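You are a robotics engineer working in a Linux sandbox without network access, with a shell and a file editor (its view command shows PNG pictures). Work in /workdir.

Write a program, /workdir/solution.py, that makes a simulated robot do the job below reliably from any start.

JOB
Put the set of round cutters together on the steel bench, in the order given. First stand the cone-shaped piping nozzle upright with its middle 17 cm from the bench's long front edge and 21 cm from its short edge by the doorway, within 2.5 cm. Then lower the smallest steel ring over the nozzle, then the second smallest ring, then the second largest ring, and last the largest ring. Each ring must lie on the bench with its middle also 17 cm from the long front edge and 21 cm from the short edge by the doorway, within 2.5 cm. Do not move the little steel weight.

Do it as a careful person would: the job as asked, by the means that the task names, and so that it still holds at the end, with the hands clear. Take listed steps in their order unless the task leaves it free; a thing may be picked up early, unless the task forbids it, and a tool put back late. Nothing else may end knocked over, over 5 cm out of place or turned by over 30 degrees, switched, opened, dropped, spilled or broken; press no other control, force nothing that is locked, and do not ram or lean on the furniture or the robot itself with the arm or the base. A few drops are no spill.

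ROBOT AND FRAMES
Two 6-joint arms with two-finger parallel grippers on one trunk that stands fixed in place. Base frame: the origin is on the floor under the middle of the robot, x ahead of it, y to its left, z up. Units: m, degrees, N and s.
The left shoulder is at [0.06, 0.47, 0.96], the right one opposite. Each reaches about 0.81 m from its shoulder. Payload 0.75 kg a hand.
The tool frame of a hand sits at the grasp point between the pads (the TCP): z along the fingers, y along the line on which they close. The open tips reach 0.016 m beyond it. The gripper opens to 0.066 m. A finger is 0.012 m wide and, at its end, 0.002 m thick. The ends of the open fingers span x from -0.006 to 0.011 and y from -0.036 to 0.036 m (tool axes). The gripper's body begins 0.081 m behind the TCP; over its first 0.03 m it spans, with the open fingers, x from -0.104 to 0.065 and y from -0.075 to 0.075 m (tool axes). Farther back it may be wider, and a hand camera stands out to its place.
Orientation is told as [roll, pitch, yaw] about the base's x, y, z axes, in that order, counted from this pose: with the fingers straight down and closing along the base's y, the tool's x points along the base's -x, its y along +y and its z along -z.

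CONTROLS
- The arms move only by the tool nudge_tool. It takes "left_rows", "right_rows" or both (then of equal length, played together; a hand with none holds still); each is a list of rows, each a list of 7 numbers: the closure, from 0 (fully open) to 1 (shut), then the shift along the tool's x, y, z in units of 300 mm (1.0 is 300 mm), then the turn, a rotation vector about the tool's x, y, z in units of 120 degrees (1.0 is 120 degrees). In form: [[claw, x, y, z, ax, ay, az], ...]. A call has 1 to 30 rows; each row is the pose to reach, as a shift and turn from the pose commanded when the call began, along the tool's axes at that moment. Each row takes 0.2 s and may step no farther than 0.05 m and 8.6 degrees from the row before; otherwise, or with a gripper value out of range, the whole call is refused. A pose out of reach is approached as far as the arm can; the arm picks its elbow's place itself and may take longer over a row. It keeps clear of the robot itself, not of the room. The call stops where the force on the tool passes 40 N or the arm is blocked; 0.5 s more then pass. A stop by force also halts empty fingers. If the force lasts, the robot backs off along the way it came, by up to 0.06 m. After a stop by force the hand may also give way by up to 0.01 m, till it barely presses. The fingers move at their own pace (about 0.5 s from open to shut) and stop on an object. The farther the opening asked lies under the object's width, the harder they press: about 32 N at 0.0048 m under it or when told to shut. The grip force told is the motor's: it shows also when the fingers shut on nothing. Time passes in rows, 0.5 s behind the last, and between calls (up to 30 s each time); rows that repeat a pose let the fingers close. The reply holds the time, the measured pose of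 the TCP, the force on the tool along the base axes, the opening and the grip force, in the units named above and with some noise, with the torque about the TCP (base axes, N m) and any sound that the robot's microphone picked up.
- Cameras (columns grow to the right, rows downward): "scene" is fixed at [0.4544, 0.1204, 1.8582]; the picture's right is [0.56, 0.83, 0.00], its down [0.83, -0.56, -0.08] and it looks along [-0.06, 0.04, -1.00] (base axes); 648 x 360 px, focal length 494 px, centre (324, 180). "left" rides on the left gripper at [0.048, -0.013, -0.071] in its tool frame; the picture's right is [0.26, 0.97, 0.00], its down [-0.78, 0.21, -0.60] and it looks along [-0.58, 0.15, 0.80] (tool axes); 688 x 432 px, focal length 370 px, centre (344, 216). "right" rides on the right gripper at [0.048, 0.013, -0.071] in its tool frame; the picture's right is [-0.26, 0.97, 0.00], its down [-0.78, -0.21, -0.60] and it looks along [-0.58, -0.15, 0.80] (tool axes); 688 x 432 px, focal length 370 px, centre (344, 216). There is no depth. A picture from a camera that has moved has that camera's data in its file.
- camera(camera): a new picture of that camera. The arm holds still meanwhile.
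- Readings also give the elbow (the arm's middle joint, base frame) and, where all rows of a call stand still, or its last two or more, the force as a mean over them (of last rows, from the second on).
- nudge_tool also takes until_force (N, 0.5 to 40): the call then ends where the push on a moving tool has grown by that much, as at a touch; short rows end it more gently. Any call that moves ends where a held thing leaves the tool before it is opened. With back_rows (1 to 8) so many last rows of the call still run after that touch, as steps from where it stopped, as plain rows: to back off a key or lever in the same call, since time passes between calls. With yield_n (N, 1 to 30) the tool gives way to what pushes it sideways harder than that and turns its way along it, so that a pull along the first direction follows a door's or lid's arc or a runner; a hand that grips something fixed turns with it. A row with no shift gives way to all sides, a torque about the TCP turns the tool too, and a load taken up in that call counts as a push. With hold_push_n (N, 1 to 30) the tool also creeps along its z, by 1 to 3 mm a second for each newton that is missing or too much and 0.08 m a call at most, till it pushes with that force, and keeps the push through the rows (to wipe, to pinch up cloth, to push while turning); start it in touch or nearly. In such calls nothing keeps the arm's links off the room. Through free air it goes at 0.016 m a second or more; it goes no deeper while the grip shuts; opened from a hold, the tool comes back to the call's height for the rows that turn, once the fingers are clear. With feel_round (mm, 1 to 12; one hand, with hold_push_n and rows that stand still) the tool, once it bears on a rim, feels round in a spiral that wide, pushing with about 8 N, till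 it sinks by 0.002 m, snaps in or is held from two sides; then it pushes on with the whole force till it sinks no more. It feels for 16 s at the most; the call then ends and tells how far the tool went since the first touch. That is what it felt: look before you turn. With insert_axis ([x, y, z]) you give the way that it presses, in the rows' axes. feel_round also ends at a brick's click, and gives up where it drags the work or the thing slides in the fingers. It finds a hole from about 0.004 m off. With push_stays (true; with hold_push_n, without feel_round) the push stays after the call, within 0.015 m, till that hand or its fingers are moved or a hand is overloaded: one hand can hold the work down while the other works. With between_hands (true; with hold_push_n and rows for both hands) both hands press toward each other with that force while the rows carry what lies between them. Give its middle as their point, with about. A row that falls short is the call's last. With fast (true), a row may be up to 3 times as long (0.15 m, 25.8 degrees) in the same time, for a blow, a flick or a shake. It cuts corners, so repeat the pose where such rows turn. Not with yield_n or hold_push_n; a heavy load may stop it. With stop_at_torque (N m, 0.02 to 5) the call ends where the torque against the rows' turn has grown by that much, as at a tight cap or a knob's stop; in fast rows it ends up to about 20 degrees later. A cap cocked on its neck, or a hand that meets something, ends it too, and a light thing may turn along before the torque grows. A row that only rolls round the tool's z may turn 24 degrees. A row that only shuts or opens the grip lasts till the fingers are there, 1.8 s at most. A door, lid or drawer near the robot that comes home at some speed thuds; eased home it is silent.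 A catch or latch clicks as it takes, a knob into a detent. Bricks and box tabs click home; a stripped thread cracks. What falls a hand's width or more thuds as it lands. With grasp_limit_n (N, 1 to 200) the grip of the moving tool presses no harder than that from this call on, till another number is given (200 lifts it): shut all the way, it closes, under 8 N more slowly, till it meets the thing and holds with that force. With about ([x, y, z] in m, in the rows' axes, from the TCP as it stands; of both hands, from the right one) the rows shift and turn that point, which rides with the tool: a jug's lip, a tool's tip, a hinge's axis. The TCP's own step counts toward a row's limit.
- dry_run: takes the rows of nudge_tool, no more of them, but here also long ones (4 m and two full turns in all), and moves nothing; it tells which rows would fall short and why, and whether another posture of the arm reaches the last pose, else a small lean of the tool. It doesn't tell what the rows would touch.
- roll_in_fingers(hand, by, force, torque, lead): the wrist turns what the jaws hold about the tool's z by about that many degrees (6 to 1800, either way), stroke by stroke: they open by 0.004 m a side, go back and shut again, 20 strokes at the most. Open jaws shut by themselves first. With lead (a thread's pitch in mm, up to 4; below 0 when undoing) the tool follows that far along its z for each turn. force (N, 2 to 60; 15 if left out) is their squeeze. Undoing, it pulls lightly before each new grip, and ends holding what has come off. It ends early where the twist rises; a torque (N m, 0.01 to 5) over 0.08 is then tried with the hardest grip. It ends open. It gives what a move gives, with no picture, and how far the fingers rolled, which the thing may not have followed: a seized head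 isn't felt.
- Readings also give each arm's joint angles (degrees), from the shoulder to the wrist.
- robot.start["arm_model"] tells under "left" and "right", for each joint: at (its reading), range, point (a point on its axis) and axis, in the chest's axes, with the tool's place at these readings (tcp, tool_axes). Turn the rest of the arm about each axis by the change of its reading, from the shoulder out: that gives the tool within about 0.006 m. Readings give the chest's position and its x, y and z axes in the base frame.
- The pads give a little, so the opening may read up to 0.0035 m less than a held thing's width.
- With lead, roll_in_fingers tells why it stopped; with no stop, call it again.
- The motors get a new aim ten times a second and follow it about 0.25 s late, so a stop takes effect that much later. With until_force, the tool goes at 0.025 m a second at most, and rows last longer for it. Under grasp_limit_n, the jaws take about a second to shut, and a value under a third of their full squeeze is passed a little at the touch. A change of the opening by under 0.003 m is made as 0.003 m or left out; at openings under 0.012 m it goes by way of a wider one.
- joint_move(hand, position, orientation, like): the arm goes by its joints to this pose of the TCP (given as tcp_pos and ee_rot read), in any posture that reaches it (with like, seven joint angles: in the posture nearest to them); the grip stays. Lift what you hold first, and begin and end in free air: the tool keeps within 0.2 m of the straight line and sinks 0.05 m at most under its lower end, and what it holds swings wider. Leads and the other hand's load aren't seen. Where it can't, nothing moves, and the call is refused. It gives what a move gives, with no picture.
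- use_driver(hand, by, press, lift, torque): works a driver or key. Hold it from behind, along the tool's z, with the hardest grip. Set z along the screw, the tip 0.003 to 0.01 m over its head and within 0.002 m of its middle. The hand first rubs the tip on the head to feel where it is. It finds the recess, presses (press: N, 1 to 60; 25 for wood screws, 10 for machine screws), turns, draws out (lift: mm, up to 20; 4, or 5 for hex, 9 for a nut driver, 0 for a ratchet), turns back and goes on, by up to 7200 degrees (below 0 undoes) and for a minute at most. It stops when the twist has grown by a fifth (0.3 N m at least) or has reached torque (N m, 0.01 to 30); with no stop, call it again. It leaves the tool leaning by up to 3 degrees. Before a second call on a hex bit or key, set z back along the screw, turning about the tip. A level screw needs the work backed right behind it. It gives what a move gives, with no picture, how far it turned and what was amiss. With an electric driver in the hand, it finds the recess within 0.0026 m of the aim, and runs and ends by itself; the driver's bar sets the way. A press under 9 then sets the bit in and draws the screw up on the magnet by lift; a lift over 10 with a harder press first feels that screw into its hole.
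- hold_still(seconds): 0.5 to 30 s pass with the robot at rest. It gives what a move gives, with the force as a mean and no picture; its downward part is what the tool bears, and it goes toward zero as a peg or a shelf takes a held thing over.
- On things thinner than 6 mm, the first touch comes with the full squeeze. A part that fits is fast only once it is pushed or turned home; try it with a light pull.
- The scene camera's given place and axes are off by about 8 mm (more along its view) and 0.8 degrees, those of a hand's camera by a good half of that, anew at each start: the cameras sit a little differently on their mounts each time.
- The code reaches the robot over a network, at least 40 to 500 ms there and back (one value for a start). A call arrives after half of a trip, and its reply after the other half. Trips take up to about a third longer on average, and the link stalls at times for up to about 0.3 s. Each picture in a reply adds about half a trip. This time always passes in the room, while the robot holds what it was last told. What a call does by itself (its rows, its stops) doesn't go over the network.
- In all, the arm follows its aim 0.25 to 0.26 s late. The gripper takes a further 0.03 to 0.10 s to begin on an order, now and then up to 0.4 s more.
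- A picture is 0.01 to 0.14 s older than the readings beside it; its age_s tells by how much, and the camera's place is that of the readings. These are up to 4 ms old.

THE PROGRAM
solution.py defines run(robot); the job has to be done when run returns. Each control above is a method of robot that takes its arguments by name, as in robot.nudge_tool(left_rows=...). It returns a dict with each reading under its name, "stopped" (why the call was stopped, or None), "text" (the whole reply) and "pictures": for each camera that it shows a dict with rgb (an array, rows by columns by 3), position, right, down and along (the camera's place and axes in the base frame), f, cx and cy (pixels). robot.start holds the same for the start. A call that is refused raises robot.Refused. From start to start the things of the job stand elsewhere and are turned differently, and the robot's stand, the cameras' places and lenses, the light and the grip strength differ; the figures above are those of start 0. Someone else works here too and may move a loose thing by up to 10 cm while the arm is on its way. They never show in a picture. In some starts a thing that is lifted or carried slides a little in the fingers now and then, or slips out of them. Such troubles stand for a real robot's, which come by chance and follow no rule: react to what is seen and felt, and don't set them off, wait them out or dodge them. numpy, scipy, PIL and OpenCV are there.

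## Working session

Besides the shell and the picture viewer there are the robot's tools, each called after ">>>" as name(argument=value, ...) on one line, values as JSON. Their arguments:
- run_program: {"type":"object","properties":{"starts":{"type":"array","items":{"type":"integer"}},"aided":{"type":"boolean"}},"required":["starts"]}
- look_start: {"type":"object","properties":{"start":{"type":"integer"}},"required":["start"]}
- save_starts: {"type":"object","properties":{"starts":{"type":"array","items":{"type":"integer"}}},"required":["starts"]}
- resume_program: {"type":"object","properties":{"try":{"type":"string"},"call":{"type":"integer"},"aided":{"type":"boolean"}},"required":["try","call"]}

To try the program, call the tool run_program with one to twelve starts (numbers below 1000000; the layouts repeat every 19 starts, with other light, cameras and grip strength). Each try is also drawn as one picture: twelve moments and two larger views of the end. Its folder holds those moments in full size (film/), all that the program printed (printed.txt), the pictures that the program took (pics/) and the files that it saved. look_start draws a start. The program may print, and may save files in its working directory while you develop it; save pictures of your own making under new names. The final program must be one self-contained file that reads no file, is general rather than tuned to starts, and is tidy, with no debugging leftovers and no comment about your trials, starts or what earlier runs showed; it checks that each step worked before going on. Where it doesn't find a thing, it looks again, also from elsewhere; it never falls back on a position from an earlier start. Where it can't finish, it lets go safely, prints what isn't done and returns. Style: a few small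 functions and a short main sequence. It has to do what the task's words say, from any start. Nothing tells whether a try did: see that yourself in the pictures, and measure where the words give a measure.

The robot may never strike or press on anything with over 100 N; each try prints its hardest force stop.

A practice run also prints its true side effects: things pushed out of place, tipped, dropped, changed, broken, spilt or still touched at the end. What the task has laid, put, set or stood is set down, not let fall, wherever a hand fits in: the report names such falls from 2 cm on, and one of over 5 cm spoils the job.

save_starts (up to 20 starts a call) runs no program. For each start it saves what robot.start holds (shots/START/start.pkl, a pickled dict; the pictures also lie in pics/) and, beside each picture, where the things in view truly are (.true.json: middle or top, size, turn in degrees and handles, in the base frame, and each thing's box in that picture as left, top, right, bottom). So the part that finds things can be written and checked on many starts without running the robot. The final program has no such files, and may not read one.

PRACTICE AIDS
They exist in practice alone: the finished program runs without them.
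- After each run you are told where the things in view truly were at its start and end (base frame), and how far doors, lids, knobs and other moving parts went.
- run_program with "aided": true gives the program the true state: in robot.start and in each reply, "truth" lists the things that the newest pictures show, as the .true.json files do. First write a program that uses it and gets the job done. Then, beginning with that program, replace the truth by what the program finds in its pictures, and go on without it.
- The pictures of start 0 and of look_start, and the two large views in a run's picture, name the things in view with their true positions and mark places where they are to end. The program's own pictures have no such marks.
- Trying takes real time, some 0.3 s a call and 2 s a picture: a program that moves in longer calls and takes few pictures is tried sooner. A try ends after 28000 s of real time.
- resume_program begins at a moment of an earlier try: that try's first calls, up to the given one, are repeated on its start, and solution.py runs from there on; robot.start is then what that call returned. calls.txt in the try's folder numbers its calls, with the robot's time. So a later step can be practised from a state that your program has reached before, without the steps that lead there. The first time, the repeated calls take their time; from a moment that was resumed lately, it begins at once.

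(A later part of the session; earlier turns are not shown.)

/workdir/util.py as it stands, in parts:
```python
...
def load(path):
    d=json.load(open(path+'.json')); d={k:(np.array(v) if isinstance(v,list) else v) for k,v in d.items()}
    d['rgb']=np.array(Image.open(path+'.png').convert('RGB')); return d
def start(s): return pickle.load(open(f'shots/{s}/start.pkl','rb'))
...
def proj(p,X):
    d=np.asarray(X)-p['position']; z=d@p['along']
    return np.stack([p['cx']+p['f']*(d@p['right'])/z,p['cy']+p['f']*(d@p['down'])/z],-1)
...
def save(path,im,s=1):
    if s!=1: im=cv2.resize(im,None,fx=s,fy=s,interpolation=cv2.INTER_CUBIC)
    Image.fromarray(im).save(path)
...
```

View /workdir/pics/a.png

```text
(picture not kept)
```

```bash
mkdir -p /workdir/src; cd /workdir; cat > src/a_head.py <<'E'
"""Stand the piping nozzle at its place on the steel bench and nest the four rings over it."""
import cv2
import numpy as np
from scipy.spatial.transform import Rotation

BENCH_Z = 0.90
FROM_FRONT, FROM_SIDE = 0.17, 0.21
UP = np.array([0.0, 0.0, 1.0])
TOOL_DOWN = np.diag([-1.0, 1.0, -1.0])


def turn(vector):
    return Rotation.from_rotvec(vector).as_matrix()


def turn_between(start, end):
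    return Rotation.from_matrix(end @ start.T).as_rotvec()


def unit(vectors):
    return vectors / (np.linalg.norm(vectors, axis=-1, keepdims=True) + 1e-12)


def apart(a, b):
    """Level distance between two places."""
    return float(np.linalg.norm(a[:2] - b[:2]))


class Pose:
    """A place and three axes (the matrix's columns)."""

    def __init__(self, place, axes=None):
        self.place = np.array(place, float)
        self.axes = np.eye(3) if axes is None else axes

    def __matmul__(self, other):
        return Pose(self.carry(other.place), self.axes @ other.axes)

    def inverse(self):
        return Pose(-self.axes.T @ self.place, self.axes.T)

    def carry(self, points):
        return self.place + np.asarray(points) @ self.axes.T

    def local(self, points):
        return (points - self.place) @ self.axes

    def moved(self, shift, spin=(0, 0, 0)):
        return Pose(self.place + shift, turn(spin) @ self.axes)

    def gap_to(self, other):
        return np.r_[other.place - self.place, turn_between(self.axes, other.axes)]

E
cat > src/b_vision.py <<'E'

# ---------------------------------------------------------------- shapes

class Shape:
    """A round thing, given as (radius, height) from its foot up, in mm."""

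    def __init__(self, name, profile, wall=0.0, facets=0):
        self.name, self.wall, self.facets = name, wall / 1000, facets
        self.radii, self.levels = np.array(profile, float).T / 1000
        self.radius, self.height = self.radii.max(), self.levels[-1]

    def outside(self, points):
        """How far points lie outside the flank."""
        flank = np.interp(points[..., 2], self.levels, self.radii)
        return np.hypot(points[..., 0], points[..., 1]) - flank

    def hides(self, points, eye, own=False):
        """Which points the wall hides from the eye."""
        depth = np.linspace(np.maximum(points[:, 2], 0), self.height, 16).T - points[:, 2:]
        rays = (eye - points) / np.maximum(eye[2] - points[:, 2:], 1e-3)
        gaps = self.outside(points[:, None] + depth[..., None] * rays[:, None])
        enters, passes = (-0.1 * self.radii[-1] - 0.001, 0) if own else (0.001, -0.0025)
        through = (gaps[:, -1] < passes) & (own | (gaps[:, 0] < passes))
        return (gaps.min(1) < enters) & ~through & (points[:, 2] < self.height - 0.001)

    def outline(self, eye):
        """Points on the edges seen from the eye, their directions and half widths."""
        sides = self.facets or 48
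        angles = np.arange(sides) * 2 * np.pi / sides
        corners = np.c_[np.cos(angles), np.sin(angles), np.zeros(sides)]
        loops = [corners * r + UP * z for r, z in zip(self.radii, self.levels)]
        loops[-1] -= corners * self.wall / 2
        parts = []
        for loop in loops:
            count = max(1, round(np.linalg.norm(loop[1] - loop[0]) / 0.004))
            parts.append(segments(loop, np.roll(loop, -1, 0), count, self.wall / 2 * (loop is loops[-1])))
        for low, high in zip(loops, loops[1:]):
            facing = (np.cross(np.roll(low, -1, 0) - low, high - low) * (eye - low)).sum(1) > 0
            before = np.roll(facing, 1)
            drawn = facing | before if self.facets else facing != before
            count = max(1, round(np.linalg.norm(high[0] - low[0]) / 0.004))
            parts.append(segments(low[drawn], high[drawn], count))
        edges = np.vstack(parts)
        return edges[~self.hides(edges[:, :3], eye, own=True)]


def segments(starts, ends, count, half_width=0.0):
    """Rows of (point, direction, half width) along straight edges."""
    shares = (np.arange(count) + 0.5) / count
    points = (starts[:, None] + shares[:, None] * (ends - starts)[:, None]).reshape(-1, 3)
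    return np.c_[points, np.repeat(unit(ends - starts), count, 0), np.full(len(points), half_width)]


class Fingers:
    """The outline of both fingers in the tool's axes."""
    TIP, HEEL, PALM, BACK_TIP, BACK = np.array(
        [[8.7, 0, 16], [-0.9, 0, 16], [-13.7, 3.4, -20], [8.7, 2.7, 16], [16.25, 17.7, -20]]) / 1000
    SOLID = np.array([[8.7, 0, 16], [-0.9, 0, 16], [8.7, 2.7, 16], [-24, 7, -48], [-24, 27, -48],
                      [20, 7, -36], [20, 24, -36], [32, 7, -42], [32, 27, -42]]) / 1000

    def __init__(self, opening):
        self.opening = opening

    def both(self, points):
        return [(points + [0, self.opening / 2, 0]) * [1, side, 1] for side in (1, -1)]

    def outline(self, eye):
        parts = []
        for tip, heel, palm, back_tip, back in self.both(
                np.array([self.TIP, self.HEEL, self.PALM, self.BACK_TIP, self.BACK])):
            parts += [segments(tip[None], heel[None], 6),
                      segments(np.array([heel, back_tip]), np.array([palm, back]), 14)]
        return np.vstack(parts)


NOZZLE = Shape('nozzle', [(12, 0), (12, 5), (4, 42)], wall=1.0, facets=8)
RINGS = [Shape(f'{size} mm ring', [(size / 2 - 0.2, 0), (size / 2 - 0.2, 30)], wall=1.2) for size in (44, 54, 64, 74)]
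WEIGHT = Shape('weight', [(10, 0), (10, 17), (7, 27)])
BOWL = Shape('bowl', [(45, 0), (78, 38), (85, 76)], wall=2.0)


# ---------------------------------------------------------------- seeing

class View:
    """A picture with its camera, its edges and what hides parts of it."""
    BINS = 12

    def __init__(self, picture, shift=0.0):
        axes = np.array([picture[key] for key in ('right', 'down', 'along')], float).T
        self.camera = Pose(picture['position'] + shift, Rotation.from_matrix(axes).as_matrix())
        self.focal, self.centre = picture['f'], np.array([picture['cx'], picture['cy']]) - 0.5
        self.rgb = picture['rgb']
        grey = np.sqrt(picture['rgb'].astype(np.float32).mean(2) + 4)
        detail = cv2.GaussianBlur(grey, (0, 0), 0.7) - cv2.GaussianBlur(grey, (0, 0), 3)
        slope = np.dstack([cv2.Sobel(detail, -1, 1, 0), cv2.Sobel(detail, -1, 0, 1)])
        self.slope = slope / (5 * np.percentile(np.linalg.norm(slope, axis=2), 30) + 0.1)
        self.clear = np.ones(grey.shape, np.uint8)
        self.screens, self.spread = [], {}

    def pixels(self, points):
        seen = self.camera.local(points)
        return self.centre + self.focal * seen[..., :2] / np.maximum(seen[..., 2:], 1e-3)

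    def block(self, points, margin):
        """Leave out the part of the picture that a convex body covers."""
        hull = cv2.convexHull(np.clip(self.pixels(points), -5000, 5000).astype(np.int32))
        cv2.fillConvexPoly(self.clear, hull, 0)
        cv2.polylines(self.clear, [hull], True, 0, 2 * margin)

    def sample(self, image, pixels):
        return cv2.remap(image, pixels.astype(np.float32), None, cv2.INTER_LINEAR)

    def edges_near(self, reach):
        """Per edge direction, how strong an edge lies within so many pixels."""
        if reach not in self.spread:
            power = (self.slope ** 2).sum(2)
            maps = []
            for angle in np.arange(self.BINS) * np.pi / self.BINS:
                along = (self.slope @ np.float32([np.cos(angle), np.sin(angle)])) ** 2 / (power + 1e-6)
                strength = cv2.GaussianBlur(along ** 4 * power / (power + 1), (0, 0), 1.0)
                disc = cv2.getStructuringElement(cv2.MORPH_ELLIPSE, (2 * reach + 1,) * 2)
                maps.append(np.where(self.clear, cv2.GaussianBlur(cv2.dilate(strength, disc), (0, 0), 0.3 + reach / 2), 0.3))
            self.spread[reach] = np.pad(np.float32(maps), ((0, 0), (1, 1), (1, 1)), constant_values=0.3)
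        return self.spread[reach]

    def trace(self, shape, pose):
        """A shape's edges at a pose: points, pixels, normals, half widths, and which are in sight."""
        edges = shape.outline(pose.local(self.camera.place))
        points, ways = pose.carry(edges[:, :3]), edges[:, 3:6] @ pose.axes.T
        pixels = self.pixels(points)
        normals = unit(self.pixels(points + 1e-4 * ways) - pixels)[:, ::-1] * [1, -1]
        across = np.cross(ways, pose.axes[:, 2]) * edges[:, 6:]
        widths = np.abs(((self.pixels(points + across) - pixels) * normals).sum(1))
        widths = np.where(edges[:, 6] > 0, np.hypot(widths, 1.0), 0)
        visible = self.sample(self.clear, pixels[None])[0] > 0
        visible &= (np.abs(pixels - self.centre) < self.centre - 3).all(1)
        for other, at in self.screens:
            visible &= ~other.hides(at.local(points), at.local(self.camera.place))
        return points, pixels, normals, widths, visible

    def nearest_edges(self, pixels, normals, widths, reach):
        """For each point, the offset along its normal to the best edge, and that edge's worth."""
        steps = np.arange(-reach, reach + 0.01, 0.25)
        strength = worth = 0
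        for side in (-1, 1):
            spots = pixels[:, None] + (steps + side * widths[:, None])[..., None] * normals[:, None]
            slope = self.sample(self.slope, spots)
            along = (slope * normals[:, None]).sum(2) ** 2
            power = (slope ** 2).sum(2) + 1e-9
            strength = strength + (along / power) ** 2 * along ** 0.25
            worth = worth + (along / power) ** 2 * along / (along + 1) / 2
        best = (strength * (1 - 0.35 * (steps / reach) ** 2)).argmax(1)
        return steps[best], worth[np.arange(len(best)), best]


class Sighting:
    """Where a shape was found, the share of it in sight, and how well edges bear it out."""

    def __init__(self, pose, share=0.0, support=0.0, strain=0.0):
        self.pose, self.share, self.support = pose, share, support
        self.score = (support - 0.3) * np.sqrt(share) - 0.004 * strain


def refine(view, shape, pose, guess, doubt, reaches):
    """Pull a shape's outline onto the picture's edges, held to a guess within its doubt."""
    for reach in reaches:
        points, pixels, normals, widths, visible = view.trace(shape, pose)
        if visible.sum() < 12:
            return Sighting(pose)
        offsets, worth = view.nearest_edges(pixels, normals, widths, reach)
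        moves = [np.tile(axis, (len(points), 1)) for axis in np.eye(3)]
        moves += [np.cross(axis, points - pose.place) for axis in np.eye(3)]
        rates = np.array([((view.pixels(points + 1e-5 * move) - pixels) * normals).sum(1) / 1e-5 for move in moves]).T
        step = np.zeros(6)
        for _ in range(4):
            weights = visible * worth / (1 + ((offsets - rates @ step) / (0.3 * reach)) ** 2) / (0.5 + 0.2 * reach) ** 2
            step = np.linalg.solve(rates.T @ (rates * weights[:, None]) + np.diag(doubt ** -2.0),
                                   rates.T @ (weights * offsets) + pose.gap_to(guess) / doubt ** 2)
        pose = pose.moved(step[:3], step[3:])
    support = (worth * np.exp(-(offsets - rates @ step) ** 2 / 2))[visible].mean()
    return Sighting(pose, visible.mean(), support, ((pose.gap_to(guess) / doubt) ** 2).sum())


def rough_scores(view, shape, guess, changes, reach):
    """How well edges fit the shape for each change (shift, turn) of the guess."""
    points, _, normals, _, visible = view.trace(shape, guess)
    for other, at in view.screens:
        keep = ~other.hides(at.local(points), at.local(view.camera.place))
        points, normals = points[keep], normals[keep]
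    every = len(points) // 70 + 1
    arms, normals = points[::every] - guess.place, normals[::every]
    if not len(arms):
        return np.zeros(len(changes))
    bins = np.round(np.arctan2(normals[:, 1], normals[:, 0]) / np.pi * view.BINS).astype(int) % view.BINS
    maps = view.edges_near(reach)
    pixels = view.pixels(guess.place + changes[:, None, :3] + arms @ turn(changes[:, 3:]).transpose(0, 2, 1))
    columns, rows = np.clip(pixels + 1.5, 0, [maps.shape[2] - 1, maps.shape[1] - 1]).astype(int).transpose(2, 0, 1)
    return maps[bins, rows, columns].mean(1)


def find(view, shape, guess, doubt, tries=8):
    """The best sighting of a shape near a guess; doubt is (x, y, z in m, three turns in degrees)."""
    doubt = np.array(doubt) * [1, 1, 1, *np.radians([1, 1, 1])]
    chance = np.random.default_rng(0)
    scale = np.linalg.norm(guess.place - view.camera.place) / view.focal
    changes = chance.normal(size=(int(np.clip(8 * doubt[0] * doubt[1] / scale ** 2, 1500, 20000)), 6)) * doubt * 1.2
    for reach, keep in ((4, 150), (4, 60), (2, 40)):
        scores = rough_scores(view, shape, guess, changes, reach) - 0.002 * ((changes / doubt) ** 2).sum(1)
        best = changes[np.argsort(-scores)[:keep]]
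        jitter = np.minimum(doubt / 2, reach * np.array([scale, scale, 1.5 * scale, 0.007, 0.007, 0.05]))
        changes = np.vstack([best, np.repeat(best, 20, 0) + chance.normal(size=(20 * keep, 6)) * jitter])
    starts = [np.zeros(6)]
    for change in best:
        if len(starts) < tries and all(np.linalg.norm((change - other)[:3]) > 6 * scale for other in starts):
            starts.append(change)
    sightings = [refine(view, shape, guess.moved(start[:3], start[3:]), guess, doubt, (6, 4, 3, 2, 2)) for start in starts]
    best = max(sightings, key=lambda sighting: sighting.score)
    return refine(view, shape, best.pose, guess, doubt, (3, 2, 2, 1.5, 1.5))

E
cat > tv.py <<'E'
import sys,time,pickle
from util import *
exec(open('src/a_head.py').read()+open('src/b_vision.py').read())
def draw(view,items,s=2,crop=None):
    im=cv2.resize(view.rgb,None,fx=s,fy=s,interpolation=cv2.INTER_CUBIC)
    im=np.where(cv2.resize(view.clear,None,fx=s,fy=s,interpolation=0)[...,None]>0,im,im//2+np.array([0,0,70],np.uint8))
    for shape,pose in items:
        pts,px,n,w,vis=view.trace(shape,pose)
        for p,v in zip(px,vis): cv2.circle(im,tuple(int(x) for x in (p+.5)*s),1,(0,255,0) if v else (255,0,0),-1)
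    return im
def toolpose(d,h): return Pose(d[h+'_tcp_pos'],Rotation.from_euler('xyz',d[h+'_ee_rot'],degrees=True).as_matrix()@TOOL_DOWN)
def calib(d,h):
    tool=toolpose(d,h); v=View(d['pictures'][h]); s=find(v,Fingers(.066),tool,[.004,.004,.005,.01,.01,.01])
    return tool.axes.T@(tool.place-s.pose.place),s
def handview(p,shift):
    tool=Pose(*p['pose']); v=View(p,tool.axes@shift)
    for f in Fingers(p['opening']).both(Fingers.SOLID): v.block(tool.carry(f),4)
    return v,tool
def shape_of(o): return NOZZLE if 'nozzle' in o['name'] else RINGS[(round(o['size'][0]*1000)-44)//10]
if __name__=='__main__':
    ims=[]
    for s in (0,5,14):
        d=start(s); sh={}
        for h in('left','right'): sh[h],si=calib(d,h); print(s,h,(sh[h]*1000).round(1),round(si.support,2))
        logs,P=pickle.load(open(f'runs/005_start{s}/data.pkl','rb'))
        for p in P[1:]:
            t=time.time(); v,tool=handview(p,sh[p['hand']]); shp=shape_of(p['obj']); g=Pose([*p['obj']['centre'][:2],.9])
            r=find(v,shp,g,[.015,.015,.008,3,3,20 if shp.facets else .01]); e=g.gap_to(r.pose)
            print(s,p['tag'],p['hand'],(e[:3]*1000).round(1),np.degrees(e[3:]).round(1),'share %.2f sup %.2f t %.1f'%(r.share,r.support,time.time()-t))
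            ims.append(draw(v,[(shp,r.pose)],1)[:260,150:550])
    save('pics/a.png',np.vstack([np.hstack(ims[i:i+4]) for i in range(0,28,4)]))
E
python3 tv.py
```

```text
0 left [-0.2 -3.   1.9] 0.69
0 right [ 1.1  1.2 -0.3] 0.8
0 star24 left [-1.  -8.4  1.2] [-2.4  1.3  7.8] share 1.00 sup 0.58 t 0.3
0 star24 left [-2.4 -5.9  3.3] [-2.5  1.9  8.4] share 1.00 sup 0.56 t 0.3
0 past44 left [-1.7 -3.4  4.9] [-1.7 -0.6  0. ] share 1.00 sup 0.70 t 0.3
0 past44 left [-2.1 -2.   4. ] [-2.  -0.4  0. ] share 1.00 sup 0.68 t 0.3
0 past54 left [-5.4 -6.3  3.4] [-1.7  0.1  0. ] share 1.00 sup 0.69 t 0.3
0 past54 left [-4.6 -5.7  3.2] [-2.1  0.1 -0. ] share 1.00 sup 0.70 t 0.3
0 past64 left [-4.8 -6.8  3.6] [-2.  -0.1 -0. ] share 1.00 sup 0.69 t 0.3
0 past64 left [-3.4 -5.   1.9] [-1.9  0.3  0. ] share 1.00 sup 0.71 t 0.3
0 past74 left [-6.9 -6.1  3.2] [-2.   0.2 -0. ] share 0.95 sup 0.69 t 0.3
0 past74 left [-6.3 -5.1  2.7] [-1.8  0.3 -0. ] share 0.97 sup 0.69 t 0.3
5 left [ 1.5 -3.3 -0.7] 0.78
5 right [-3.   2.4  6.5] 0.89
5 star24 left [-10.5  -4.1   3.1] [ 1.2 -0.9 -5.6] share 1.00 sup 0.58 t 0.3
5 star24 left [-8.1 -4.   2.6] [ 1.6 -0.6 -4.7] share 1.00 sup 0.57 t 0.4
5 past44 right [ 0.6 -1.4 -3.8] [ 2.2  1.5 -0. ] share 1.00 sup 0.85 t 0.4
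5 past44 right [-0.9 -0.5 -3.4] [ 2.  2. -0.] share 0.79 sup 0.86 t 0.3
5 past54 right [ 1.7 -5.7  0.3] [-0.6  1.2 -0. ] share 1.00 sup 0.72 t 0.3
5 past54 right [ 2.7 -3.9 -3.1] [-0.8  0.5 -0. ] share 1.00 sup 0.67 t 0.3
5 past64 right [ 0.8 -5.7 -0.3] [-0.6  1.  -0. ] share 1.00 sup 0.72 t 0.3
5 past64 right [ 0.5 -4.6 -0.5] [-1.5  1.3  0. ] share 1.00 sup 0.71 t 0.3
5 past74 right [ 1.5 -5.5 -0.5] [-0.3  0.8  0. ] share 1.00 sup 0.67 t 0.3
5 past74 right [ 0.6 -4.3 -0.7] [-0.1  1.  -0. ] share 0.93 sup 0.64 t 0.3
14 left [ 3.7 -0.9  1.2] 0.89
14 right [-4.3 -1.6  0.8] 0.88
14 star24 left [-2.1  1.2 -2.8] [ 1.   1.1 -4.8] share 1.00 sup 0.46 t 0.3
14 star24 left [-5.2  3.4  0.4] [ 0.3 -0.3 -3.4] share 1.00 sup 0.49 t 0.3
14 past44 right [ -3.    3.9 -10.3] [-6.4 -3.2  0. ] share 1.00 sup 0.84 t 0.3
14 past44 right [ 44.6 -21.4  -4.7] [-6.1 -3.2 -0. ] share 1.00 sup 0.84 t 0.3
14 past54 right [ 11.6 -12.6  -5. ] [-5.7 -4.1 -0. ] share 1.00 sup 0.73 t 0.3
14 past54 right [ 8.9 -9.2 -5.4] [-5.6 -4.4 -0. ] share 1.00 sup 0.73 t 0.3
14 past64 right [ 10.6 -13.2  -4.1] [-5.4 -3.5  0. ] share 1.00 sup 0.70 t 0.3
14 past64 right [ 10.  -10.7  -6.8] [-5.7 -3.9 -0. ] share 1.00 sup 0.73 t 0.3
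14 past74 right [ 15.6 -11.9  -6.9] [-5.1 -4.  -0. ] share 1.00 sup 0.69 t 0.3
14 past74 right [13.4 -9.8 -7.6] [-4.7 -4.4  0. ] share 0.92 sup 0.70 t 0.3
```

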